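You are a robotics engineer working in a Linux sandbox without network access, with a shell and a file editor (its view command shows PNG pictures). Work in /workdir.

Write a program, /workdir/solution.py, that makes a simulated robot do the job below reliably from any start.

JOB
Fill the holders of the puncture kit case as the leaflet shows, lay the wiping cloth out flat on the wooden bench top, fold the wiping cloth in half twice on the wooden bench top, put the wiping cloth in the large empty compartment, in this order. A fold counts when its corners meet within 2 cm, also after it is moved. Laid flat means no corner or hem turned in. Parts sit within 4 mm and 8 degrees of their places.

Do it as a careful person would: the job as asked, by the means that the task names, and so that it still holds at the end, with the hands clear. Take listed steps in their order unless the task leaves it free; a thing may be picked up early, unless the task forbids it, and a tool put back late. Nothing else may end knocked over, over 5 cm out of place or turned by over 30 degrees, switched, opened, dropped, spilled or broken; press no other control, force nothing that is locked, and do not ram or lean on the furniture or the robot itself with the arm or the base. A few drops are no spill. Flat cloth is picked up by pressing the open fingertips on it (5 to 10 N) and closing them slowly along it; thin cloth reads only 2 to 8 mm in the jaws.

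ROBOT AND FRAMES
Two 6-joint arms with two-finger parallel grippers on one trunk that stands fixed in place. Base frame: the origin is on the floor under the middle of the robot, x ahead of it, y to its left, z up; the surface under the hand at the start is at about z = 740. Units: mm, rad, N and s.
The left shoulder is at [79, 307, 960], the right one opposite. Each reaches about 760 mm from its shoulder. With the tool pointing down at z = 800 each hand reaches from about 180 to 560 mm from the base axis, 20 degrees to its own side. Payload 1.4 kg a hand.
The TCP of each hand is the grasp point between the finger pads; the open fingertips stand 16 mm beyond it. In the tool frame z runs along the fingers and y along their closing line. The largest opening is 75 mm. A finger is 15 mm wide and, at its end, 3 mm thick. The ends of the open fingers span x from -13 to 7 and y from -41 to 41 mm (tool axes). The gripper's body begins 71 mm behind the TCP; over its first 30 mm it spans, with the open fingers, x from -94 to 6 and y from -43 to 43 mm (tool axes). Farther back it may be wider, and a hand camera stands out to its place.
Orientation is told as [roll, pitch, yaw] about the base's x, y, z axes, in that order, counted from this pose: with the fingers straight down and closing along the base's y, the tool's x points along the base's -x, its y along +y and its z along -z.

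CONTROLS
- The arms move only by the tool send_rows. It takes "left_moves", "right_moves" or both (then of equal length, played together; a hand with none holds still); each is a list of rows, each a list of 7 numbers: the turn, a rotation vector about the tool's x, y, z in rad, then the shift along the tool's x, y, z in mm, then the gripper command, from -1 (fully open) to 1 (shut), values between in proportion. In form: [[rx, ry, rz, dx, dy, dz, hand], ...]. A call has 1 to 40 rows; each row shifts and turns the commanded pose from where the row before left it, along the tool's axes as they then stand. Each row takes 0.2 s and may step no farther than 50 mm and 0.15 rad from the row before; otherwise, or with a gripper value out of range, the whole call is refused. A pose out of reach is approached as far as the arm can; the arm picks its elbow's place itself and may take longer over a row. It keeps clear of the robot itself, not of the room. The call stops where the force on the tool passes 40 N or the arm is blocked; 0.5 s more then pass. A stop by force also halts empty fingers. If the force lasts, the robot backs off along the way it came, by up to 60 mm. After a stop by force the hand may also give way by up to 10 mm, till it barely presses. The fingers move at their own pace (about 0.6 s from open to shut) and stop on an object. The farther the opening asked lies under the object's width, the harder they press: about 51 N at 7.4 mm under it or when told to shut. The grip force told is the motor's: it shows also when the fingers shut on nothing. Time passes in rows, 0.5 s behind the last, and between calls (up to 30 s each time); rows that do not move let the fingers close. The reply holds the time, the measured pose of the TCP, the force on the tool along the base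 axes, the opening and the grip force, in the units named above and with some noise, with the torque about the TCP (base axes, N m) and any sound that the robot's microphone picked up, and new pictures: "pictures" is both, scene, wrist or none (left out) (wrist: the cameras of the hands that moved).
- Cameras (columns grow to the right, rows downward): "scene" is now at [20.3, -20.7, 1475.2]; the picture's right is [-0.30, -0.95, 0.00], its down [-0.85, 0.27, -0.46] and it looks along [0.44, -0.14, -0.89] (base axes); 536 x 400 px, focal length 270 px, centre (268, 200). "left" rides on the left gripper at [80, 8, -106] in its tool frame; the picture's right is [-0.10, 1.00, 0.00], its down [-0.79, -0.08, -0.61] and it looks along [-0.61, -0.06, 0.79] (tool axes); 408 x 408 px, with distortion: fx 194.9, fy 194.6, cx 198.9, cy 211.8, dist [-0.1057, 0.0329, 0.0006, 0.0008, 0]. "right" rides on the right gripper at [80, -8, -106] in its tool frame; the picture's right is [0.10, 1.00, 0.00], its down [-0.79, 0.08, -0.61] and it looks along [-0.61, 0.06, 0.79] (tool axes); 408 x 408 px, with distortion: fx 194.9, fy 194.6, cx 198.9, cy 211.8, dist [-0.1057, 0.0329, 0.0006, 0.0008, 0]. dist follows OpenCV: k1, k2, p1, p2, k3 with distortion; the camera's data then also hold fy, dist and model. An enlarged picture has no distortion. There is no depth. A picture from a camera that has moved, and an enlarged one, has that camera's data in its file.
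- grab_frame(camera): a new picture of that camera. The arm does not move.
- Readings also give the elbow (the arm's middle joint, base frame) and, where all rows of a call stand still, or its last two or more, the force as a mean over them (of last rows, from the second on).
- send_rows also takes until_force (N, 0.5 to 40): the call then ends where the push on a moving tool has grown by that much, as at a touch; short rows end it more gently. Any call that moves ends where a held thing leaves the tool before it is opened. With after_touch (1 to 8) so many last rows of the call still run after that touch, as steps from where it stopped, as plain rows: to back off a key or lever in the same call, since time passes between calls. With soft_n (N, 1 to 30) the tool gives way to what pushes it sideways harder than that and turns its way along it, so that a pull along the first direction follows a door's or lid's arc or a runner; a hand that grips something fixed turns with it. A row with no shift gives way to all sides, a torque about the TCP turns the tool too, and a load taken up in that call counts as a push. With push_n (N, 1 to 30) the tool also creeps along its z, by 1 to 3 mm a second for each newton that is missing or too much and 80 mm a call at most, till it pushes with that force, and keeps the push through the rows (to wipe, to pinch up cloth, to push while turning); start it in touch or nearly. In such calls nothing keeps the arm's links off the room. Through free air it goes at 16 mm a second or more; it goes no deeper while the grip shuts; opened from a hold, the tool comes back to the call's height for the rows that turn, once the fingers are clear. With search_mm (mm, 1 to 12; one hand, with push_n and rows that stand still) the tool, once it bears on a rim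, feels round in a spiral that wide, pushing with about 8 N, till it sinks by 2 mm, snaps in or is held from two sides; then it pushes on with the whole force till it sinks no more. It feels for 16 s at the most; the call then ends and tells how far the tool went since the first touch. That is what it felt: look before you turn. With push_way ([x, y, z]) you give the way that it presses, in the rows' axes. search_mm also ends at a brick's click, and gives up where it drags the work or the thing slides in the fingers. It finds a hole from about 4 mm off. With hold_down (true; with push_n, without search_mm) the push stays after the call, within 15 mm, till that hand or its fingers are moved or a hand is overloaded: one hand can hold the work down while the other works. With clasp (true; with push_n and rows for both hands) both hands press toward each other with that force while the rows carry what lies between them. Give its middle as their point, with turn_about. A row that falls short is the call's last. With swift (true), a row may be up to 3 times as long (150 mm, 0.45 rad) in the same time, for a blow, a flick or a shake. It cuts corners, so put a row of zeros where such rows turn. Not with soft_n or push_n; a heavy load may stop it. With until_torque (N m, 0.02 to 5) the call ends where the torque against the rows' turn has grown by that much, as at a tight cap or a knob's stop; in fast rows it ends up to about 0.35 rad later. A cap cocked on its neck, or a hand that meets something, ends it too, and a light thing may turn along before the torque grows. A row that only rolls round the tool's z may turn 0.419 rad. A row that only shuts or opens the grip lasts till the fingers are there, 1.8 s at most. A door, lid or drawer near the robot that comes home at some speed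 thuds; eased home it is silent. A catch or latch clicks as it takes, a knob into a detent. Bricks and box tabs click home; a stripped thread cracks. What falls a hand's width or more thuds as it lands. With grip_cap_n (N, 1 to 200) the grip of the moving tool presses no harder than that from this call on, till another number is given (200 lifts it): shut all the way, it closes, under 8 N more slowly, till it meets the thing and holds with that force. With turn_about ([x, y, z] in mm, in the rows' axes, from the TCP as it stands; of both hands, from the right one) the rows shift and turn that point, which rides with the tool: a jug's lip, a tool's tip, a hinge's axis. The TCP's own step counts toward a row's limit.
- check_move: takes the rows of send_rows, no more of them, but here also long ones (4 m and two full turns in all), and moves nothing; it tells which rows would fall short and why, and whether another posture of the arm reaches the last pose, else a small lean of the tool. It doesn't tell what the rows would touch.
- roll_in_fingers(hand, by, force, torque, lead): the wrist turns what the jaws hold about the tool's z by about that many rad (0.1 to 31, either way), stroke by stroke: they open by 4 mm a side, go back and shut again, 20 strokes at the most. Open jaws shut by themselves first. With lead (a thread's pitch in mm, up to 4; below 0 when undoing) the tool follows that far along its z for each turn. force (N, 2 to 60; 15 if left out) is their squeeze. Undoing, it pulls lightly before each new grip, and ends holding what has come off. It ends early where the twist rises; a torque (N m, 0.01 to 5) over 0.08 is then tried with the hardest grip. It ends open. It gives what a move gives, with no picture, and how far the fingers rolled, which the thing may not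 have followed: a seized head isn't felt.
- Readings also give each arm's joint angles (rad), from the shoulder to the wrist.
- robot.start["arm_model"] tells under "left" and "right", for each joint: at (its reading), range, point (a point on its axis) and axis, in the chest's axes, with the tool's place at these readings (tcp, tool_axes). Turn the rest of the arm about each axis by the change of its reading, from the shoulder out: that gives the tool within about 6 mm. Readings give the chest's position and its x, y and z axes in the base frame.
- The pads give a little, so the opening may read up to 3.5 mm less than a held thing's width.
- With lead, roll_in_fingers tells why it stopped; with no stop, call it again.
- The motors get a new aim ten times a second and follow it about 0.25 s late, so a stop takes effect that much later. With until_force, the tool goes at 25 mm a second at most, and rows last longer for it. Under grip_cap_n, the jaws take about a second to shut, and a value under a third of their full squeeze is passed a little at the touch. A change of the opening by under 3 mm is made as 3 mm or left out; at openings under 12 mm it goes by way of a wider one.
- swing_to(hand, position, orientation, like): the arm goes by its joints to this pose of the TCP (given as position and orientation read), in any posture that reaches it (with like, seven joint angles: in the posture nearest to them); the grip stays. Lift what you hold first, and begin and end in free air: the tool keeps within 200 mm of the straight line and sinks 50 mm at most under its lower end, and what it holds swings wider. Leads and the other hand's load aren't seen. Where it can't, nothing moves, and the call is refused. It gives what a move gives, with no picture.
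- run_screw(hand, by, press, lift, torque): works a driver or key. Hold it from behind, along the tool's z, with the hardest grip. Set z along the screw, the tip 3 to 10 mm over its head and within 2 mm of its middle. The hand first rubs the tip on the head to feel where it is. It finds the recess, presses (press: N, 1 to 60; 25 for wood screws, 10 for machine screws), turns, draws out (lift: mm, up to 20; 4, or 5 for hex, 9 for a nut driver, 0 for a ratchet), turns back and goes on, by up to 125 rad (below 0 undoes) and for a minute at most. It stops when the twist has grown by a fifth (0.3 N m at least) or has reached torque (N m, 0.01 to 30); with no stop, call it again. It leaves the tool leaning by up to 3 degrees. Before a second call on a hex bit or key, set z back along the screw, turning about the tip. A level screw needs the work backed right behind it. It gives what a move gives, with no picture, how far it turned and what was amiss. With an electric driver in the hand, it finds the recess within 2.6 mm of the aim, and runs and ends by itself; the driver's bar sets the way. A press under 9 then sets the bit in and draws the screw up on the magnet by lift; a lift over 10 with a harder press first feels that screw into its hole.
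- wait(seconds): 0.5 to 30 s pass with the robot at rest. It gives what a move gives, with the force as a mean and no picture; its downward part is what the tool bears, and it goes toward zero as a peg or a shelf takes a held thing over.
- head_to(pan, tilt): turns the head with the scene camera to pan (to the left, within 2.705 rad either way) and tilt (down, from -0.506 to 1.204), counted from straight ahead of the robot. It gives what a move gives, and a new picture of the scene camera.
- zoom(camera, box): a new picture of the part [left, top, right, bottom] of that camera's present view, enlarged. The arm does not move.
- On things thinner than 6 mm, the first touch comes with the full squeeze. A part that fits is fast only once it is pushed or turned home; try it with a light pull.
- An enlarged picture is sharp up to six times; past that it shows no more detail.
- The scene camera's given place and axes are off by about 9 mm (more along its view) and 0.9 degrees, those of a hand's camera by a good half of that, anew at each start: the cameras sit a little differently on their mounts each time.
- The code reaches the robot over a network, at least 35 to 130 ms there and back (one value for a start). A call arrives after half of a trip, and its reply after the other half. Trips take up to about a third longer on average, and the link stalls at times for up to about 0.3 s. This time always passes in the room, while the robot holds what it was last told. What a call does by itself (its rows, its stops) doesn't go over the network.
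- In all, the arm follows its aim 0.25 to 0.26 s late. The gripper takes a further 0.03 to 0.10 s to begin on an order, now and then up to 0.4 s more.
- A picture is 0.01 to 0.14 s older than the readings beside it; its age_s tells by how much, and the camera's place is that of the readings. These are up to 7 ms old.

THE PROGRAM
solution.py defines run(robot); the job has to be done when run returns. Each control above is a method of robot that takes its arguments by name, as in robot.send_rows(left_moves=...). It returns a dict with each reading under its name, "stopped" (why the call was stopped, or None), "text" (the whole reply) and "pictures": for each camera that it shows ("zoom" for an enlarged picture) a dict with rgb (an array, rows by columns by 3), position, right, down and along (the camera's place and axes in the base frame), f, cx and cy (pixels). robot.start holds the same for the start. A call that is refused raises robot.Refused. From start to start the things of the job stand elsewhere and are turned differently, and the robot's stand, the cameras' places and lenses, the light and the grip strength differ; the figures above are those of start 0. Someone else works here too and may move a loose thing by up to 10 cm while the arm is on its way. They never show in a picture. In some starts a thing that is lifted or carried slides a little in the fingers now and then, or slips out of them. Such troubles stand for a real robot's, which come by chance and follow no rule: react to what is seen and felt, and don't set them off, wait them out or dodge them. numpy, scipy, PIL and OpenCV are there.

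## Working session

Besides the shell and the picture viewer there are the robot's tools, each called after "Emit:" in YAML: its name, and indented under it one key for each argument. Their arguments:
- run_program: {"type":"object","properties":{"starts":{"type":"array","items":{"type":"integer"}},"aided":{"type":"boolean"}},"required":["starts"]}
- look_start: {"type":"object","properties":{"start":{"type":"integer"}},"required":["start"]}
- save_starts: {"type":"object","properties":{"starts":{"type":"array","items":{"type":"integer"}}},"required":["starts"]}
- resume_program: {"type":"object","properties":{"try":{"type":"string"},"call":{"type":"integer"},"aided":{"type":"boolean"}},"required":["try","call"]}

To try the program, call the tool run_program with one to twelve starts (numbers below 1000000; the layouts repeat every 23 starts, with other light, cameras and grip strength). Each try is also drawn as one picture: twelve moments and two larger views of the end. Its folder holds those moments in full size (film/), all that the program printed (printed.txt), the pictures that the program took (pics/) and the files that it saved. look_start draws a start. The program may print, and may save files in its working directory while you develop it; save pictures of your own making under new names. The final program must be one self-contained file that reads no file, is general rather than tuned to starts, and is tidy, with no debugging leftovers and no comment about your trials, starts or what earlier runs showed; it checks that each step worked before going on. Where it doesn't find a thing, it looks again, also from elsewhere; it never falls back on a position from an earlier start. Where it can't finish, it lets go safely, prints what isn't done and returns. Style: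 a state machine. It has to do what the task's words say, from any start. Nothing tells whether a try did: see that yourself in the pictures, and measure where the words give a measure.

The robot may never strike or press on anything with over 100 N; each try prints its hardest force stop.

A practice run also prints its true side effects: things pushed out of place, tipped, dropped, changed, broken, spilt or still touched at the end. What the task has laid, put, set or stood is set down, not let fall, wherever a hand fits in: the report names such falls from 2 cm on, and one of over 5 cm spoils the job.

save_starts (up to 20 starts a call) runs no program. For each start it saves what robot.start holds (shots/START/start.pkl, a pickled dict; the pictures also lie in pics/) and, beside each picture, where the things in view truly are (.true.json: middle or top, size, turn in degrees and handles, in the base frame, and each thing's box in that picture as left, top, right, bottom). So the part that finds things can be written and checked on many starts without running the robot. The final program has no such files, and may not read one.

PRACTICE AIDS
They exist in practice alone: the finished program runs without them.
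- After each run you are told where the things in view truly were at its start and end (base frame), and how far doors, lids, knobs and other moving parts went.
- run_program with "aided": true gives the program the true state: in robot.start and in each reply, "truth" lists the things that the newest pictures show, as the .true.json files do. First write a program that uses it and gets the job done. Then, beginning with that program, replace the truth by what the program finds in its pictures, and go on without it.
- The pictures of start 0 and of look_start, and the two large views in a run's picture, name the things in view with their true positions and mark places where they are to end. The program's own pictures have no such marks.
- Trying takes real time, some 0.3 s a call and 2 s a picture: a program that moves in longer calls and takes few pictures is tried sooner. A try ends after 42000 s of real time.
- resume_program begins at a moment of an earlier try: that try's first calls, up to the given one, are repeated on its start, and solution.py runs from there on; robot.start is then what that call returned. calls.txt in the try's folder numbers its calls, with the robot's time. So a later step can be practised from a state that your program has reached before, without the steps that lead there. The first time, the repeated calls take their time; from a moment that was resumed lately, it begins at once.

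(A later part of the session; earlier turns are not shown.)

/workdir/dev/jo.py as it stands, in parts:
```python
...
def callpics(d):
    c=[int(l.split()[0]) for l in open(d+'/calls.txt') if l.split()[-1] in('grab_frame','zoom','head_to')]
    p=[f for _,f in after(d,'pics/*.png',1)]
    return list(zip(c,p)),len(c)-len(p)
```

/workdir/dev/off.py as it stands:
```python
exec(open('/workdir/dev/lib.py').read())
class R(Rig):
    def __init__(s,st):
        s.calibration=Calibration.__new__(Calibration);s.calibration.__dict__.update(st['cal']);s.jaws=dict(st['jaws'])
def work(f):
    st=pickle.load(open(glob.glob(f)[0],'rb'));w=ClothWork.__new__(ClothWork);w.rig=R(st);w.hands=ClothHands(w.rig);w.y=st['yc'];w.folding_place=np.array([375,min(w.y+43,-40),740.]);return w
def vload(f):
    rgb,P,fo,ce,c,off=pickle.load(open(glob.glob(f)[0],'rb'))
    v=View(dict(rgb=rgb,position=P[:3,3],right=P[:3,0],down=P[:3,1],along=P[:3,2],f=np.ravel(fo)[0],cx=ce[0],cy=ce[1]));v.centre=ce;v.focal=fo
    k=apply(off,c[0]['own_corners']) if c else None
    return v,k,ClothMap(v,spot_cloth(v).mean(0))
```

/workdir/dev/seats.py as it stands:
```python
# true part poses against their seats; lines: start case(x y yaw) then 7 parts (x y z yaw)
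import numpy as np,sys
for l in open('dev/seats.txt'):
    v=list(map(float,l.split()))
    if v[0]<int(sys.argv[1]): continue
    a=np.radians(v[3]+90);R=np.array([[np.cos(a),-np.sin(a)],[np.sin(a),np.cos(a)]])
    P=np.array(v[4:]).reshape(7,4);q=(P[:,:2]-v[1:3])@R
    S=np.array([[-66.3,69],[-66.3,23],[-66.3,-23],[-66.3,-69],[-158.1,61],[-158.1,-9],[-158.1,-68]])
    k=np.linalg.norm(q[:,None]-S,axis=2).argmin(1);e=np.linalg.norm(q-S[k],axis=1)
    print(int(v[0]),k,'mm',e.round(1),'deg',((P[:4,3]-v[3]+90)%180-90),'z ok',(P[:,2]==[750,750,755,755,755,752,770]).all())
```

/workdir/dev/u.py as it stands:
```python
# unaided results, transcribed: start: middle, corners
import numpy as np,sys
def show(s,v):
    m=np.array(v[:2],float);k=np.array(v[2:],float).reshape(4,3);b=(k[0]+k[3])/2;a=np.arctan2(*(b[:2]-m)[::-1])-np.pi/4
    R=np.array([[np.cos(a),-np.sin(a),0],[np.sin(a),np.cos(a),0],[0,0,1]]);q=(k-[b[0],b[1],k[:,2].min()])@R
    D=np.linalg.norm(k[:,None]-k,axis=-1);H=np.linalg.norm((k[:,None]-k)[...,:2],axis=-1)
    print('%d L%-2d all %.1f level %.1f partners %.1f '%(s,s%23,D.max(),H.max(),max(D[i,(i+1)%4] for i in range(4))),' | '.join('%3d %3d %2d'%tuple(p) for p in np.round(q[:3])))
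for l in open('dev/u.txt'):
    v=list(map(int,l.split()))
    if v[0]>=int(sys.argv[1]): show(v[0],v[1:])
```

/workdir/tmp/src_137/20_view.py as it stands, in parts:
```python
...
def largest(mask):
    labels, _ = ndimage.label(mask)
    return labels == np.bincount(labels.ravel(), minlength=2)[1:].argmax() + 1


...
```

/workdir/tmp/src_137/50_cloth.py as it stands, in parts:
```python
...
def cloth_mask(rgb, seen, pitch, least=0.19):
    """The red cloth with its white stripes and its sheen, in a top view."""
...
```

View /workdir/tmp/m.png

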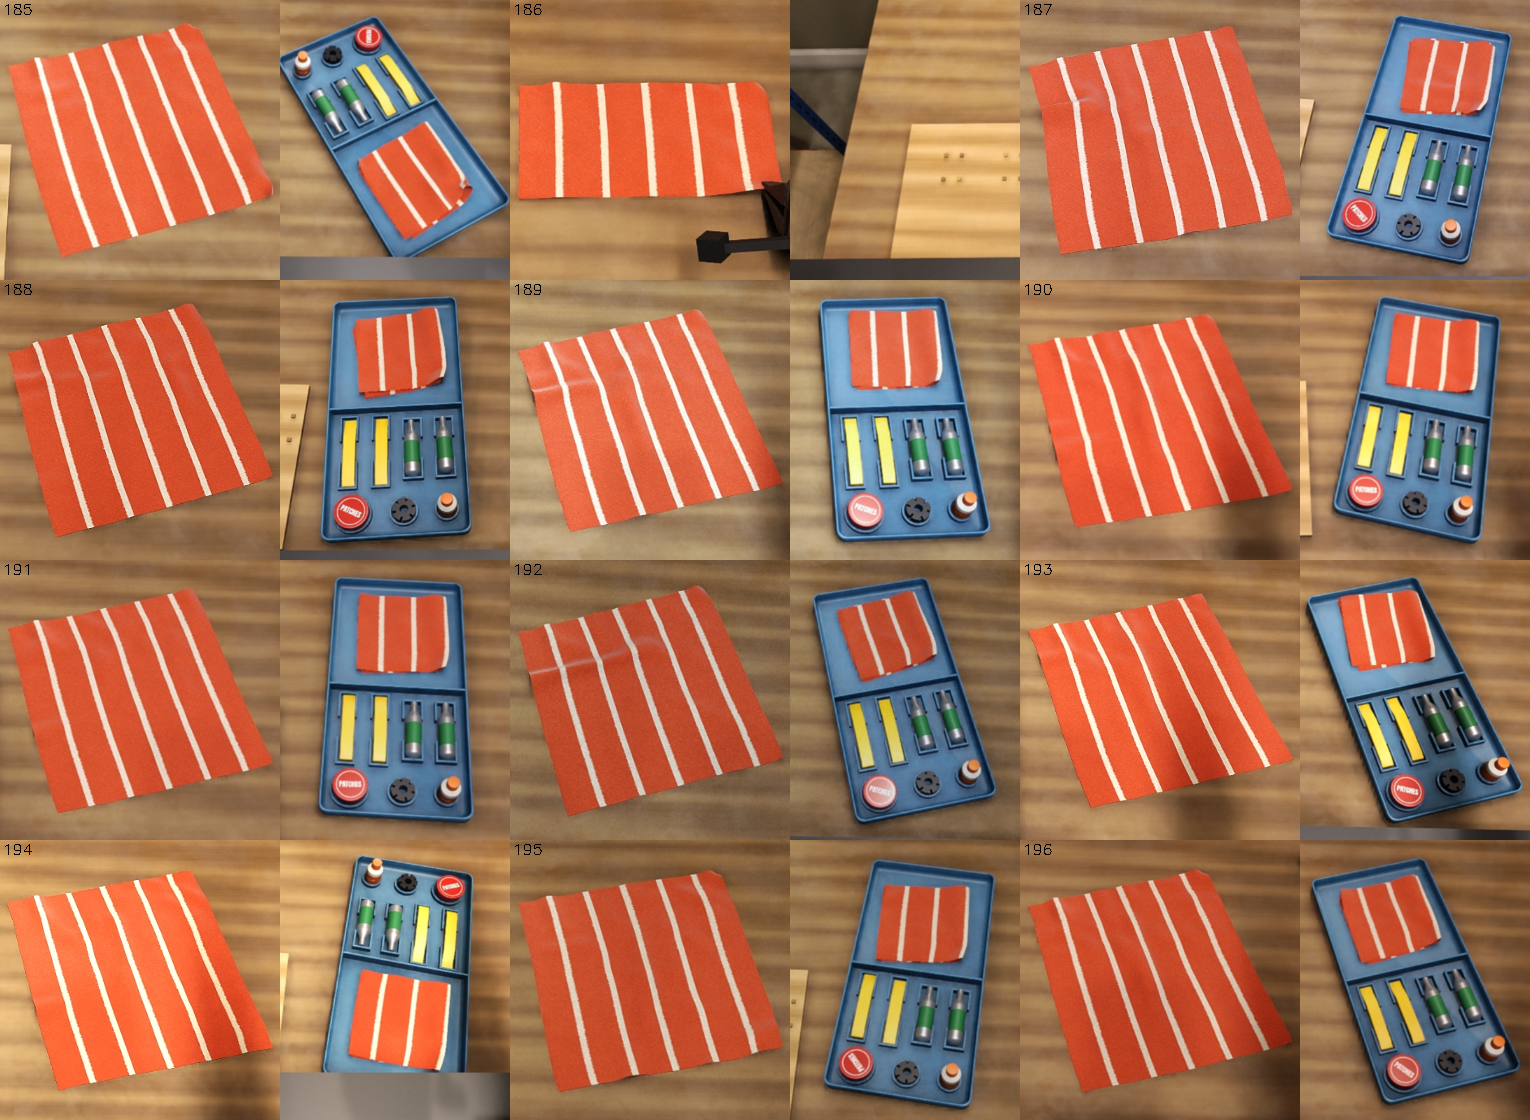

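```bash
cd /workdir; tail -40 runs/137_start186/calls.txt | cut -c1-150
```

```text
532 774.6 s send_rows
533 776.8 s send_rows
534 777.8 s send_rows
535 786.6 s send_rows
536 787.6 s send_rows
537 787.7 s zoom
538 788.7 s send_rows
539 789.6 s send_rows
540 791.7 s send_rows
541 793.3 s send_rows
542 794.9 s send_rows
543 795.0 s grab_frame
544 797.4 s send_rows
545 797.5 s grab_frame
546 799.3 s send_rows
547 800.3 s send_rows
548 806.5 s send_rows
549 807.5 s send_rows
550 808.7 s send_rows
551 811.3 s send_rows
552 811.4 s grab_frame
553 814.0 s send_rows
554 814.1 s zoom
555 815.5 s head_to
556 815.6 s grab_frame
557 815.7 s zoom
558 815.8 s zoom
559 815.9 s zoom
560 828.5 s send_rows
561 829.5 s send_rows
562 829.5 s zoom
563 833.5 s send_rows
564 836.9 s send_rows
565 837.0 s zoom
566 838.4 s send_rows
567 839.4 s send_rows
568 840.4 s send_rows
569 842.6 s send_rows
570 844.4 s send_rows
571 847.3 s send_rows
```

Emit:
run_program:
  starts: [197,198,199,200,201,202,203,204,205,206,207]

```text
start 197: the program ran to its end; ended at 1053 s after 662 calls; force stops 0; side effects: none; picture: runs/138_start197/film.png
truly, at the start (base frame, mm): puncture kit case middle [459.0, -105.0, 751.0], turned -79.0 degrees; tyre lever middle [478.0, 270.0, 755.0], turned 139.0 degrees; tyre lever middle [447.0, 151.0, 755.0], turned -80.0 degrees; gas cartridge middle [439.0, 194.0, 760.0], turned -80.0 degrees; gas cartridge middle [454.0, 105.0, 760.0], turned -80.0 degrees; patch tin middle [352.0, 98.0, 760.0], turned -52.0 degrees; spoke key middle [321.0, 170.0, 757.0], turned -160.0 degrees; glue bottle middle [317.0, 236.0, 775.0], turned -124.0 degrees; wiping cloth middle [710.0, 244.0, 755.0], its own corners [[736.0, 271.0, 747.0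], [775.0, 217.0, 741.0], [625.0, 151.0, 741.0], [617.0, 343.0, 741.0]], 32% lying open; wooden bench top top [640.0, -250.0, 740.0], turned -90.0 degrees; large empty compartment top [553.0, -87.0, 744.0], turned -79.0 degrees; puncture parts board middle [384.0, 162.0, 746.0], turned -80.0 degrees
truly, at the end (base frame, mm): puncture kit case middle [442.0, -111.0, 751.0], turned -77.0 degrees; tyre lever middle [374.0, -105.0, 750.0], turned -77.0 degrees; tyre lever middle [363.0, -60.0, 750.0], turned -77.0 degrees; gas cartridge middle [384.0, -149.0, 755.0], turned -77.0 degrees; gas cartridge middle [393.0, -194.0, 755.0], turned -77.0 degrees; patch tin middle [274.0, -88.0, 755.0], turned 5.0 degrees; spoke key middle [290.0, -156.0, 752.0], turned -152.0 degrees; glue bottle middle [303.0, -214.0, 770.0], turned -150.0 degrees; wiping cloth middle [544.0, -93.0, 748.0], its own corners [[581.0, -8.0, 747.0], [593.0, -16.0, 750.0], [596.0, -15.0, 752.0], [591.0, -17.0, 745.0]], 26% lying open; wooden bench top top [640.0, -250.0, 740.0], turned -90.0 degrees; large empty compartment top [536.0, -90.0, 744.0], turned -77.0 degrees; puncture parts board middle [384.0, 162.0, 746.0], turned -80.0 degrees
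The kit is packed.

start 198: the program ran to its end; ended at 973 s after 605 calls; force stops 0; side effects: none; picture: runs/138_start198/film.png
truly, at the start (base frame, mm): puncture kit case middle [474.0, -106.0, 751.0], turned -79.0 degrees; tyre lever middle [464.0, 243.0, 755.0], turned -94.0 degrees; tyre lever middle [458.0, 154.0, 755.0], turned -94.0 degrees; gas cartridge middle [427.0, 200.0, 760.0], turned 79.0 degrees; gas cartridge middle [455.0, 108.0, 760.0], turned -94.0 degrees; patch tin middle [362.0, 126.0, 760.0], turned 83.0 degrees; spoke key middle [330.0, 193.0, 757.0], turned -94.0 degrees; glue bottle middle [318.0, 270.0, 775.0], turned 12.0 degrees; wiping cloth middle [653.0, 198.0, 759.0], its own corners [[687.0, 237.0, 744.0], [715.0, 177.0, 741.0], [569.0, 144.0, 741.0], [565.0, 292.0, 741.0]], 27% lying open; wooden bench top top [640.0, -250.0, 740.0], turned -90.0 degrees; large empty compartment top [568.0, -87.0, 744.0], turned -79.0 degrees; puncture parts board middle [399.0, 179.0, 746.0], turned -94.0 degrees
truly, at the end (base frame, mm): puncture kit case middle [457.0, -112.0, 751.0], turned -76.0 degrees; tyre lever middle [376.0, -62.0, 750.0], turned -76.0 degrees; tyre lever middle [386.0, -107.0, 750.0], turned -76.0 degrees; gas cartridge middle [408.0, -194.0, 755.0], turned -77.0 degrees; gas cartridge middle [397.0, -150.0, 755.0], turned 104.0 degrees; patch tin middle [289.0, -91.0, 755.0], turned 53.0 degrees; spoke key middle [305.0, -159.0, 752.0], turned 128.0 degrees; glue bottle middle [319.0, -216.0, 770.0], turned -10.0 degrees; wiping cloth middle [551.0, -88.0, 748.0], its own corners [[591.0, -10.0, 746.0], [588.0, -12.0, 760.0], [593.0, -11.0, 765.0], [592.0, -11.0, 745.0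]], 27% lying open; wooden bench top top [640.0, -250.0, 740.0], turned -90.0 degrees; large empty compartment top [550.0, -90.0, 744.0], turned -76.0 degrees; puncture parts board middle [399.0, 179.0, 746.0], turned -94.0 degrees
The kit is packed.

start 199: the program ran to its end; ended at 879 s after 583 calls; force stops 0; side effects: none; picture: runs/138_start199/film.png
truly, at the start (base frame, mm): puncture kit case middle [509.0, -108.0, 751.0], turned -104.0 degrees; tyre lever middle [374.0, 264.0, 755.0], turned 142.0 degrees; tyre lever middle [443.0, 143.0, 755.0], turned -92.0 degrees; gas cartridge middle [387.0, 181.0, 760.0], turned -98.0 degrees; gas cartridge middle [442.0, 96.0, 760.0], turned -92.0 degrees; patch tin middle [312.0, 108.0, 760.0], turned -92.0 degrees; spoke key middle [303.0, 165.0, 757.0], turned 83.0 degrees; glue bottle middle [297.0, 262.0, 775.0], turned 48.0 degrees; wiping cloth middle [695.0, 203.0, 757.0], its own corners [[736.0, 236.0, 745.0], [760.0, 156.0, 741.0], [597.0, 145.0, 743.0], [656.0, 317.0, 742.0]], 29% lying open; wooden bench top top [640.0, -250.0, 740.0], turned -90.0 degrees; large empty compartment top [602.0, -132.0, 744.0], turned -104.0 degrees; puncture parts board middle [384.0, 167.0, 746.0], turned -92.0 degrees
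truly, at the end (base frame, mm): puncture kit case middle [506.0, -108.0, 751.0], turned -104.0 degrees; tyre lever middle [445.0, -71.0, 750.0], turned -104.0 degrees; tyre lever middle [457.0, -26.0, 750.0], turned -104.0 degrees; gas cartridge middle [436.0, -115.0, 755.0], turned -104.0 degrees; gas cartridge middle [427.0, -159.0, 755.0], turned 76.0 degrees; patch tin middle [365.0, -12.0, 755.0], turned -95.0 degrees; spoke key middle [350.0, -80.0, 752.0], turned 35.0 degrees; glue bottle middle [336.0, -138.0, 770.0], turned -70.0 degrees; wiping cloth middle [609.0, -135.0, 748.0], its own corners [[686.0, -83.0, 747.0], [683.0, -90.0, 756.0], [688.0, -90.0, 760.0], [685.0, -88.0, 745.0]], 26% lying open; wooden bench top top [640.0, -250.0, 740.0], turned -90.0 degrees; large empty compartment top [599.0, -131.0, 744.0], turned -104.0 degrees; puncture parts board middle [384.0, 166.0, 746.0], turned -92.0 degrees
The kit is packed.

start 200: the program ran to its end; ended at 825 s after 566 calls; force stops 0; side effects: none; picture: runs/138_start200/film.png
truly, at the start (base frame, mm): puncture kit case middle [447.0, -62.0, 751.0], turned -83.0 degrees; tyre lever middle [403.0, 330.0, 751.0], turned -84.0 degrees; tyre lever middle [404.0, 203.0, 755.0], turned -87.0 degrees; gas cartridge middle [363.0, 248.0, 760.0], turned -102.0 degrees; gas cartridge middle [406.0, 156.0, 760.0], turned -87.0 degrees; patch tin middle [306.0, 145.0, 760.0], turned -5.0 degrees; spoke key middle [273.0, 228.0, 757.0], turned -87.0 degrees; glue bottle middle [270.0, 287.0, 775.0], turned -87.0 degrees; wiping cloth middle [612.0, 313.0, 753.0], its own corners [[631.0, 343.0, 743.0], [674.0, 288.0, 741.0], [513.0, 229.0, 741.0], [529.0, 422.0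, 741.0]], 34% lying open; large empty compartment top [542.0, -51.0, 744.0], turned -83.0 degrees; puncture parts board middle [343.0, 222.0, 746.0], turned -87.0 degrees
truly, at the end (base frame, mm): puncture kit case middle [438.0, -64.0, 751.0], turned -82.0 degrees; tyre lever middle [368.0, -50.0, 750.0], turned -81.0 degrees; tyre lever middle [364.0, -6.0, 750.0], turned -82.0 degrees; gas cartridge middle [383.0, -140.0, 755.0], turned -82.0 degrees; gas cartridge middle [374.0, -96.0, 755.0], turned -82.0 degrees; patch tin middle [272.0, -25.0, 755.0], turned -21.0 degrees; spoke key middle [282.0, -96.0, 752.0], turned -115.0 degrees; glue bottle middle [291.0, -153.0, 770.0], turned 127.0 degrees; wiping cloth middle [537.0, -55.0, 748.0], its own corners [[580.0, 26.0, 747.0], [581.0, 25.0, 755.0], [583.0, 22.0, 754.0], [581.0, 23.0, 745.0]], 26% lying open; wooden bench top top [590.0, -200.0, 740.0], turned -90.0 degrees; large empty compartment top [533.0, -51.0, 744.0], turned -82.0 degrees; puncture parts board middle [343.0, 222.0, 746.0], turned -87.0 degrees
The kit is packed.

start 201: the program ran to its end; ended at 830 s after 545 calls; force stops 0; side effects: none; picture: runs/138_start201/film.png
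truly, at the start (base frame, mm): puncture kit case middle [409.0, -114.0, 751.0], turned -92.0 degrees; tyre lever middle [371.0, 211.0, 755.0], turned -60.0 degrees; tyre lever middle [351.0, 94.0, 755.0], turned -91.0 degrees; gas cartridge middle [352.0, 138.0, 760.0], turned -91.0 degrees; gas cartridge middle [350.0, 48.0, 760.0], turned -91.0 degrees; patch tin middle [220.0, 57.0, 760.0], turned -91.0 degrees; spoke key middle [221.0, 127.0, 757.0], turned -91.0 degrees; glue bottle middle [232.0, 195.0, 775.0], turned 37.0 degrees; wiping cloth middle [613.0, 208.0, 762.0], its own corners [[634.0, 223.0, 741.0], [677.0, 130.0, 741.0], [525.0, 161.0, 745.0], [582.0, 321.0, 742.0]], 27% lying open; wooden bench top top [540.0, -300.0, 740.0], turned -90.0 degrees; large empty compartment top [505.0, -118.0, 744.0], turned -92.0 degrees; puncture parts board middle [291.0, 117.0, 746.0], turned -91.0 degrees
truly, at the end (base frame, mm): puncture kit case middle [411.0, -123.0, 751.0], turned -91.0 degrees; tyre lever middle [346.0, -98.0, 750.0], turned -91.0 degrees; tyre lever middle [347.0, -52.0, 750.0], turned -91.0 degrees; gas cartridge middle [346.0, -191.0, 755.0], turned -90.0 degrees; gas cartridge middle [346.0, -145.0, 755.0], turned -91.0 degrees; patch tin middle [254.0, -60.0, 755.0], turned -107.0 degrees; spoke key middle [253.0, -131.0, 752.0], turned -104.0 degrees; glue bottle middle [252.0, -189.0, 770.0], turned 106.0 degrees; wiping cloth middle [508.0, -126.0, 748.0], its own corners [[558.0, -49.0, 750.0], [571.0, -59.0, 747.0], [572.0, -59.0, 751.0], [566.0, -57.0, 745.0]], 26% lying open; wooden bench top top [540.0, -300.0, 740.0], turned -90.0 degrees; large empty compartment top [507.0, -124.0, 744.0], turned -91.0 degrees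; puncture parts board middle [291.0, 117.0, 746.0], turned -91.0 degrees
The kit is packed.

start 202: the program ran to its end; ended at 1239 s after 796 calls; force stops 0; side effects: none; picture: runs/138_start202/film.png
truly, at the start (base frame, mm): puncture kit case middle [446.0, -235.0, 751.0], turned 96.0 degrees; tyre lever middle [417.0, 121.0, 751.0], turned -80.0 degrees; tyre lever middle [401.0, -4.0, 755.0], turned -90.0 degrees; gas cartridge middle [401.0, 40.0, 760.0], turned -90.0 degrees; gas cartridge middle [416.0, -50.0, 760.0], turned -89.0 degrees; patch tin middle [280.0, -66.0, 760.0], turned 153.0 degrees; spoke key middle [314.0, 18.0, 757.0], turned -87.0 degrees; glue bottle middle [291.0, 154.0, 753.0], turned 1.0 degrees; wiping cloth middle [609.0, 126.0, 755.0], its own corners [[681.0, 136.0, 741.0], [662.0, 65.0, 741.0], [499.0, 109.0, 743.0], [626.0, 236.0, 727.0]], 30% lying open; wooden bench top top [590.0, -400.0, 740.0], turned -90.0 degrees; large empty compartment top [350.0, -246.0, 744.0], turned 96.0 degrees; torch middle [439.0, 594.0, 970.0], turned 1.0 degrees; puncture parts board middle [341.0, 18.0, 746.0], turned -90.0 degrees
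truly, at the end (base frame, mm): puncture kit case middle [443.0, -244.0, 751.0], turned 97.0 degrees; tyre lever middle [510.0, -260.0, 750.0], turned 97.0 degrees; tyre lever middle [516.0, -305.0, 750.0], turned 97.0 degrees; gas cartridge middle [504.0, -212.0, 755.0], turned 96.0 degrees; gas cartridge middle [501.0, -166.0, 755.0], turned 95.0 degrees; patch tin middle [607.0, -285.0, 755.0], turned 103.0 degrees; spoke key middle [599.0, -216.0, 752.0], turned -166.0 degrees; glue bottle middle [592.0, -157.0, 770.0], turned 179.0 degrees; wiping cloth middle [361.0, -257.0, 748.0], its own corners [[419.0, -186.0, 747.0], [416.0, -182.0, 754.0], [420.0, -184.0, 755.0], [419.0, -188.0, 745.0]], 26% lying open; wooden bench top top [590.0, -400.0, 740.0], turned -90.0 degrees; large empty compartment top [348.0, -256.0, 744.0], turned 97.0 degrees; torch middle [439.0, 594.0, 970.0], turned 1.0 degrees
The kit is packed.

start 203: the program ran to its end; ended at 820 s after 551 calls; force stops 0; side effects: none; picture: runs/138_start203/film.png
truly, at the start (base frame, mm): puncture kit case middle [405.0, -140.0, 751.0], turned -102.0 degrees; tyre lever middle [398.0, 185.0, 755.0], turned -89.0 degrees; tyre lever middle [399.0, 95.0, 755.0], turned -89.0 degrees; gas cartridge middle [398.0, 139.0, 760.0], turned -89.0 degrees; gas cartridge middle [399.0, 49.0, 760.0], turned -89.0 degrees; patch tin middle [279.0, 52.0, 760.0], turned 15.0 degrees; spoke key middle [268.0, 125.0, 757.0], turned -89.0 degrees; glue bottle middle [298.0, 195.0, 775.0], turned -83.0 degrees; wiping cloth middle [598.0, 155.0, 759.0], its own corners [[633.0, 175.0, 741.0], [656.0, 104.0, 741.0], [521.0, 88.0, 744.0], [564.0, 282.0, 741.0]], 30% lying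 open; wooden bench top top [590.0, -300.0, 740.0], turned -90.0 degrees; large empty compartment top [499.0, -160.0, 744.0], turned -102.0 degrees; puncture parts board middle [339.0, 117.0, 746.0], turned -89.0 degrees
truly, at the end (base frame, mm): puncture kit case middle [407.0, -140.0, 751.0], turned -101.0 degrees; tyre lever middle [348.0, -104.0, 750.0], turned -101.0 degrees; tyre lever middle [357.0, -58.0, 750.0], turned -101.0 degrees; gas cartridge middle [330.0, -196.0, 755.0], turned -101.0 degrees; gas cartridge middle [339.0, -149.0, 755.0], turned -101.0 degrees; patch tin middle [264.0, -49.0, 755.0], turned 9.0 degrees; spoke key middle [251.0, -119.0, 752.0], turned -57.0 degrees; glue bottle middle [240.0, -177.0, 770.0], turned -43.0 degrees; wiping cloth middle [515.0, -167.0, 748.0], its own corners [[590.0, -113.0, 747.0], [585.0, -117.0, 757.0], [591.0, -117.0, 761.0], [589.0, -117.0, 745.0]], 26% lying open; wooden bench top top [590.0, -300.0, 740.0], turned -90.0 degrees; large empty compartment top [502.0, -159.0, 744.0], turned -101.0 degrees; puncture parts board middle [339.0, 117.0, 746.0], turned -89.0 degrees; torch middle [439.0, 694.0, 970.0], turned 1.0 degrees
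The kit is packed.

start 204: the program ran to its end; ended at 883 s after 586 calls; force stops 0; side effects: none; picture: runs/138_start204/film.png
truly, at the start (base frame, mm): puncture kit case middle [338.0, -192.0, 751.0], turned -77.0 degrees; tyre lever middle [321.0, 177.0, 754.0], turned 158.0 degrees; tyre lever middle [251.0, 43.0, 755.0], turned -3.0 degrees; gas cartridge middle [320.0, 98.0, 760.0], turned -88.0 degrees; gas cartridge middle [358.0, 24.0, 760.0], turned 68.0 degrees; patch tin middle [193.0, 10.0, 760.0], turned -88.0 degrees; spoke key middle [245.0, 138.0, 757.0], turned -81.0 degrees; glue bottle middle [196.0, 158.0, 775.0], turned 34.0 degrees; wiping cloth middle [505.0, 158.0, 756.0], its own corners [[556.0, 178.0, 741.0], [587.0, 119.0, 741.0], [395.0, 121.0, 742.0], [466.0, 283.0, 741.0]], 30% lying open; wooden bench top top [540.0, -350.0, 740.0], turned -90.0 degrees; large empty compartment top [431.0, -170.0, 744.0], turned -77.0 degrees; puncture parts board middle [260.0, 74.0, 746.0], turned -88.0 degrees
truly, at the end (base frame, mm): puncture kit case middle [341.0, -200.0, 751.0], turned -76.0 degrees; tyre lever middle [259.0, -147.0, 750.0], turned -76.0 degrees; tyre lever middle [271.0, -192.0, 750.0], turned -77.0 degrees; gas cartridge middle [294.0, -283.0, 755.0], turned -76.0 degrees; gas cartridge middle [284.0, -237.0, 755.0], turned -76.0 degrees; patch tin middle [173.0, -178.0, 755.0], turned -40.0 degrees; spoke key middle [190.0, -247.0, 752.0], turned -69.0 degrees; glue bottle middle [204.0, -303.0, 770.0], turned 37.0 degrees; wiping cloth middle [447.0, -184.0, 748.0], its own corners [[493.0, -104.0, 747.0], [495.0, -106.0, 750.0], [498.0, -107.0, 751.0], [494.0, -107.0, 745.0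]], 26% lying open; wooden bench top top [540.0, -350.0, 740.0], turned -90.0 degrees; large empty compartment top [434.0, -177.0, 744.0], turned -76.0 degrees; torch middle [389.0, 644.0, 970.0], turned 1.0 degrees
Setback in pick: a move was stopped: stopped in row 1 (right hand): the held thing left the tool; the commanded pose is now the measured one
Setback in pick: the spoke key was not gripped
The kit is packed.

start 205: the program ran to its end; ended at 925 s after 640 calls; force stops 0; side effects: none; picture: runs/138_start205/film.png
truly, at the start (base frame, mm): puncture kit case middle [356.0, -215.0, 751.0], turned -87.0 degrees; tyre lever middle [309.0, 179.0, 754.0], turned 17.0 degrees; tyre lever middle [309.0, 54.0, 755.0], turned -95.0 degrees; gas cartridge middle [313.0, 97.0, 760.0], turned -95.0 degrees; gas cartridge middle [338.0, 3.0, 760.0], turned -101.0 degrees; patch tin middle [177.0, 26.0, 760.0], turned -95.0 degrees; spoke key middle [198.0, 103.0, 757.0], turned 41.0 degrees; glue bottle middle [225.0, 152.0, 775.0], turned -173.0 degrees; wiping cloth middle [576.0, 206.0, 759.0], its own corners [[622.0, 229.0, 741.0], [639.0, 157.0, 741.0], [488.0, 156.0, 744.0], [541.0, 276.0, 692.0]], 26% lying open; wooden bench top top [540.0, -350.0, 740.0], turned -90.0 degrees; large empty compartment top [452.0, -210.0, 744.0], turned -87.0 degrees; puncture parts board middle [251.0, 80.0, 746.0], turned -95.0 degrees
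truly, at the end (base frame, mm): puncture kit case middle [361.0, -218.0, 751.0], turned -86.0 degrees; tyre lever middle [294.0, -199.0, 750.0], turned -86.0 degrees; tyre lever middle [290.0, -153.0, 750.0], turned -86.0 degrees; gas cartridge middle [297.0, -247.0, 755.0], turned -86.0 degrees; gas cartridge middle [301.0, -291.0, 755.0], turned -86.0 degrees; patch tin middle [198.0, -169.0, 755.0], turned -67.0 degrees; spoke key middle [204.0, -240.0, 752.0], turned 65.0 degrees; glue bottle middle [207.0, -297.0, 770.0], turned 178.0 degrees; wiping cloth middle [465.0, -213.0, 748.0], its own corners [[522.0, -140.0, 747.0], [521.0, -143.0, 756.0], [525.0, -143.0, 758.0], [522.0, -142.0, 745.0]], 26% lying open; wooden bench top top [540.0, -350.0, 740.0], turned -90.0 degrees; large empty compartment top [456.0, -212.0, 744.0], turned -86.0 degrees; torch middle [389.0, 644.0, 970.0], turned 1.0 degrees
Setback in place: the tyre lever does not sit in its holder
The kit is packed.

start 206: the program ran to its end; ended at 787 s after 515 calls; force stops 0; side effects: none; picture: runs/138_start206/film.png
truly, at the start (base frame, mm): puncture kit case middle [432.0, 53.0, 751.0], turned -95.0 degrees; tyre lever middle [376.0, 385.0, 755.0], turned -91.0 degrees; tyre lever middle [374.0, 295.0, 755.0], turned -91.0 degrees; gas cartridge middle [375.0, 338.0, 760.0], turned -91.0 degrees; gas cartridge middle [373.0, 248.0, 760.0], turned -91.0 degrees; patch tin middle [268.0, 251.0, 760.0], turned -46.0 degrees; spoke key middle [236.0, 325.0, 757.0], turned -61.0 degrees; glue bottle middle [286.0, 395.0, 775.0], turned -111.0 degrees; wiping cloth middle [595.0, 408.0, 756.0], its own corners [[633.0, 449.0, 741.0], [672.0, 394.0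, 741.0], [527.0, 317.0, 741.0], [534.0, 515.0, 741.0]], 30% lying open; wooden bench top top [590.0, -100.0, 740.0], turned -90.0 degrees; large empty compartment top [528.0, 44.0, 744.0], turned -95.0 degrees; puncture parts board middle [314.0, 318.0, 746.0], turned -91.0 degrees
truly, at the end (base frame, mm): puncture kit case middle [432.0, 61.0, 751.0], turned -96.0 degrees; tyre lever middle [367.0, 89.0, 750.0], turned -96.0 degrees; tyre lever middle [372.0, 135.0, 750.0], turned -96.0 degrees; gas cartridge middle [363.0, 46.0, 755.0], turned -94.0 degrees; gas cartridge middle [361.0, -1.0, 755.0], turned 86.0 degrees; patch tin middle [280.0, 137.0, 755.0], turned -60.0 degrees; spoke key middle [275.0, 68.0, 752.0], turned -97.0 degrees; glue bottle middle [268.0, 10.0, 770.0], turned -166.0 degrees; wiping cloth middle [534.0, 46.0, 748.0], its own corners [[593.0, 115.0, 747.0], [604.0, 106.0, 752.0], [606.0, 106.0, 754.0], [601.0, 104.0, 745.0]], 26% lying open; wooden bench top top [590.0, -100.0, 740.0], turned -90.0 degrees; large empty compartment top [528.0, 52.0, 744.0], turned -96.0 degrees; puncture parts board middle [314.0, 318.0, 746.0], turned -91.0 degrees
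The kit is packed.

start 207: the program ran to its end; ended at 833 s after 539 calls; force stops 0; side effects: none; picture: runs/138_start207/film.png
truly, at the start (base frame, mm): puncture kit case middle [422.0, -237.0, 751.0], turned -80.0 degrees; tyre lever middle [430.0, 115.0, 754.0], turned -154.0 degrees; tyre lever middle [375.0, 1.0, 755.0], turned -99.0 degrees; gas cartridge middle [381.0, 44.0, 760.0], turned -99.0 degrees; gas cartridge middle [368.0, -45.0, 760.0], turned -99.0 degrees; patch tin middle [240.0, -18.0, 760.0], turned -99.0 degrees; spoke key middle [251.0, 51.0, 757.0], turned -99.0 degrees; glue bottle middle [305.0, 110.0, 775.0], turned -87.0 degrees; wiping cloth middle [620.0, 58.0, 755.0], its own corners [[685.0, 81.0, 741.0], [686.0, 8.0, 741.0], [523.0, 1.0, 743.0], [595.0, 186.0, 741.0]], 31% lying open; wooden bench top top [590.0, -400.0, 740.0], turned -90.0 degrees; large empty compartment top [516.0, -221.0, 744.0], turned -80.0 degrees; puncture parts board middle [319.0, 31.0, 746.0], turned -99.0 degrees
truly, at the end (base frame, mm): puncture kit case middle [415.0, -241.0, 751.0], turned -79.0 degrees; tyre lever middle [347.0, -231.0, 750.0], turned -77.0 degrees; tyre lever middle [338.0, -186.0, 750.0], turned -78.0 degrees; gas cartridge middle [356.0, -276.0, 755.0], turned -77.0 degrees; gas cartridge middle [365.0, -321.0, 755.0], turned -79.0 degrees; patch tin middle [248.0, -214.0, 755.0], turned -109.0 degrees; spoke key middle [263.0, -282.0, 752.0], turned -138.0 degrees; glue bottle middle [274.0, -339.0, 770.0], turned -150.0 degrees; wiping cloth middle [522.0, -241.0, 748.0], its own corners [[582.0, -170.0, 747.0], [583.0, -174.0, 752.0], [587.0, -175.0, 753.0], [582.0, -172.0,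 745.0]], 26% lying open; wooden bench top top [590.0, -400.0, 740.0], turned -90.0 degrees; large empty compartment top [509.0, -222.0, 744.0], turned -79.0 degrees; torch middle [439.0, 594.0, 970.0], turned 1.0 degrees
The kit is packed.
```

```bash
cd /workdir && cat >> dev/u.txt <<'E'
197 544 -93 581 -8 747 593 -16 750 596 -15 752 591 -17 745
198 551 -88 591 -10 746 588 -12 760 593 -11 765 592 -11 745
199 609 -135 686 -83 747 683 -90 756 688 -90 760 685 -88 745
200 537 -55 580 26 747 581 25 755 583 22 754 581 23 745
201 508 -126 558 -49 750 571 -59 747 572 -59 751 566 -57 745
202 361 -257 419 -186 747 416 -182 754 420 -184 755 419 -188 745
203 515 -167 590 -113 747 585 -117 757 591 -117 761 589 -117 745
204 447 -184 493 -104 747 495 -106 750 498 -107 751 494 -107 745
205 465 -213 522 -140 747 521 -143 756 525 -143 758 522 -142 745
206 534 46 593 115 747 604 106 752 606 106 754 601 104 745
207 522 -241 582 -170 747 583 -174 752 587 -175 753 582 -172 745
E
cat >> dev/seats.txt <<'E'
197 442 -111 -77 374 -105 750 -77 363 -60 750 -77 384 -149 755 -77 393 -194 755 -77 274 -88 755 0 290 -156 752 0 303 -214 770 0
198 457 -112 -76 376 -62 750 -76 386 -107 750 -76 408 -194 755 -77 397 -150 755 104 289 -91 755 0 305 -159 752 0 319 -216 770 0
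199 506 -108 -104 445 -71 750 -104 457 -26 750 -104 436 -115 755 -104 427 -159 755 76 365 -12 755 0 350 -80 752 0 336 -138 770 0
200 438 -64 -82 368 -50 750 -81 364 -6 750 -82 383 -140 755 -82 374 -96 755 -82 272 -25 755 0 282 -96 752 0 291 -153 770 0
201 411 -123 -91 346 -98 750 -91 347 -52 750 -91 346 -191 755 -90 346 -145 755 -91 254 -60 755 0 253 -131 752 0 252 -189 770 0
202 443 -244 97 510 -260 750 97 516 -305 750 97 504 -212 755 96 501 -166 755 95 607 -285 755 0 599 -216 752 0 592 -157 770 0
203 407 -140 -101 348 -104 750 -101 357 -58 750 -101 330 -196 755 -101 339 -149 755 -101 264 -49 755 0 251 -119 752 0 240 -177 770 0
204 341 -200 -76 259 -147 750 -76 271 -192 750 -77 294 -283 755 -76 284 -237 755 -76 173 -178 755 0 190 -247 752 0 204 -303 770 0
205 361 -218 -86 294 -199 750 -86 290 -153 750 -86 297 -247 755 -86 301 -291 755 -86 198 -169 755 0 204 -240 752 0 207 -297 770 0
206 432 61 -96 367 89 750 -96 372 135 750 -96 363 46 755 -94 361 -1 755 86 280 137 755 0 275 68 752 0 268 10 770 0
207 415 -241 -79 347 -231 750 -77 338 -186 750 -78 356 -276 755 -77 365 -321 755 -79 248 -214 755 0 263 -282 752 0 274 -339 770 0
E
python3 dev/u.py 197; python3 dev/seats.py 197; cat dev/jo.py
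```

```text
197 L13 all 17.3 level 16.6 partners 14.7   -3   6  2 |   6  -5  5 |   9  -5  7
198 L14 all 20.0 level 5.1 partners 20.0    0   1  1 |  -4   0 15 |   1  -1 20
199 L15 all 15.4 level 7.6 partners 15.4    0   3  2 |  -2  -5 11 |   3  -4 15
200 L16 all 10.2 level 5.0 partners 9.3    0   2  2 |   1   0 10 |   2  -3  9
201 L17 all 17.2 level 17.2 partners 16.7   -3   5  5 |   8  -7  2 |   9  -7  6
202 L18 all 11.2 level 6.7 partners 10.8    0   1  2 |  -3   5  9 |   1   3 10
203 L19 all 16.1 level 6.4 partners 16.1    0   2  2 |  -4  -3 12 |   2  -2 16
204 L20 all 7.2 level 5.8 partners 7.2    0   2  2 |   1  -1  5 |   4  -3  6
205 L21 all 13.4 level 4.2 partners 13.4    0   1  2 |  -1  -2 11 |   3  -2 13
206 L22 all 17.3 level 15.8 partners 15.1   -4   6  2 |   7  -4  7 |   9  -4  9
207 L0  all 9.9 level 7.1 partners 9.9    0   1  2 |   1  -3  7 |   5  -4  8
197 [1 0 2 3 4 5 6] mm [2.3 1.7 1.6 0.9 0.9 0.7 1.2] deg [0. 0. 0. 0.] z ok True
198 [0 1 3 2 4 5 6] mm [0.9 1.7 1.7 1.3 0.2 0.8 1.1] deg [ 0.  0. -1.  0.] z ok True
199 [1 0 2 3 4 5 6] mm [2.6 1.7 0.7 2.  2.8 1.6 2.3] deg [0. 0. 0. 0.] z ok True
200 [1 0 3 2 4 5 6] mm [1.2 1.7 1.9 1.5 1.1 1.3 0.4] deg [1. 0. 0. 0.] z ok True
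201 [1 0 3 2 4 5 6] mm [1.2 1.4 2.5 1.7 0.8 1.8 0.8] deg [0. 0. 1. 0.] z ok True
202 [1 0 2 3 4 5 6] mm [2.  1.4 2.3 1.6 0.5 0.3 0.4] deg [ 0.  0. -1. -2.] z ok True
203 [1 0 3 2 4 5 6] mm [1.9 2.5 1.5 1.7 1.1 1.  1.2] deg [0. 0. 0. 0.] z ok True
204 [0 1 3 2 4 5 6] mm [2.3 1.7 0.6 2.2 1.1 0.2 1.2] deg [ 0. -1.  0.  0.] z ok True
205 [1 0 2 3 4 5 6] mm [1.  0.8 1.5 1.4 1.3 2.  1. ] deg [0. 0. 0. 0.] z ok True
206 [1 0 2 3 4 5 6] mm [2.3 2.  1.2 2.2 1.7 1.3 0.4] deg [0. 0. 2. 2.] z ok True
207 [1 0 2 3 4 5 6] mm [1.5 1.3 1.7 2.  2.7 2.5 1.6] deg [2. 1. 2. 0.] z ok True
exec(open('dev/off.py').read())
def jload(f):
    u=_U(open(f,'rb'));u.robot=None;job,n,d=u.load();_DBG.update(d);return job
import json
def picview(job,f,cam):
    p=json.load(open(f[:-4]+'.json'));p['rgb']=cv2.imread(f)[...,::-1].copy()
    for k in ('position','right','down','along'): p[k]=np.array(p[k])
    v=View(p);v.pose=job.rig.calibration.camera(cam,v.told);return v
def after(d,pat,n): return sorted((int(f.split('/')[-1].split('_')[0]),f) for f in glob.glob(d+'/'+pat) if int(f.split('/')[-1].split('_')[0])>=n)
def callpics(d):
    c=[int(l.split()[0]) for l in open(d+'/calls.txt') if l.split()[-1] in('grab_frame','zoom','head_to')]
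    p=[f for _,f in after(d,'pics/*.png',1)]
    return list(zip(c,p)),len(c)-len(p)
```

```bash
cd /workdir && cat > dev/uf.py <<'E'
# unaided runs: the last flat picture (with its two right corners enlarged) and the final case
exec(open('dev/jo.py').read())
ims=[]
def mask(im): return largest(cloth_mask(cv2.GaussianBlur(im[...,::-1].astype(np.float32),(0,0),.8),np.ones(im.shape[:2],bool),1.0))
for d in sys.argv[1:]:
    cp,dd=callpics(d);calls=[l.split() for l in open(d+'/calls.txt')]
    waits=[int(c[0]) for c in calls if c[-1]=='wait'];heads=[int(c[0]) for c in calls if c[-1]=='head_to']
    flat=[p for c,p in cp if 'zoom' in p and c<waits[-2]][-1];end=[p for c,p in cp if 'zoom' in p and c<heads[-1]][-1]
    im=cv2.imread(flat);m=mask(im);y,x=np.nonzero(m);c=np.array([x.min()+x.max(),y.min()+y.max()])/2;r=max(np.ptp(x),np.ptp(y))*.53
    s=120/r;a=cv2.warpAffine(im,np.array([[s,0,120-s*c[0]],[0,s,120-s*c[1]]]),(240,240),flags=cv2.INTER_AREA)
    cs=[]
    for w in ((1,-1.5),(1.5,1)):
        k=(x*w[0]+y*w[1]).argmax();z=s*3.2
        cs.append(cv2.warpAffine(im,np.array([[z,0,75-z*x[k]],[0,z,60+15*np.sign(w[1])-z*y[k]]]),(110,120),flags=cv2.INTER_CUBIC))
    im=cv2.imread(end);h,w=im.shape[:2];s=240/h;b=cv2.warpAffine(cv2.GaussianBlur(im,(0,0),.7),np.array([[s,0,85-s*w/2],[0,s,0]]),(170,240))
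    cv2.putText(a,d[-3:],(2,14),0,.5,(0,0,0));ims.append(np.hstack([a,np.vstack(cs),b]))
while len(ims)%3: ims.append(0*ims[0])
cv2.imwrite('tmp/m.png',np.vstack([np.hstack(ims[i:i+3]) for i in range(0,len(ims),3)]))
E
python3 dev/uf.py runs/137_start186 runs/138_start*
```

```text
(no output)
```

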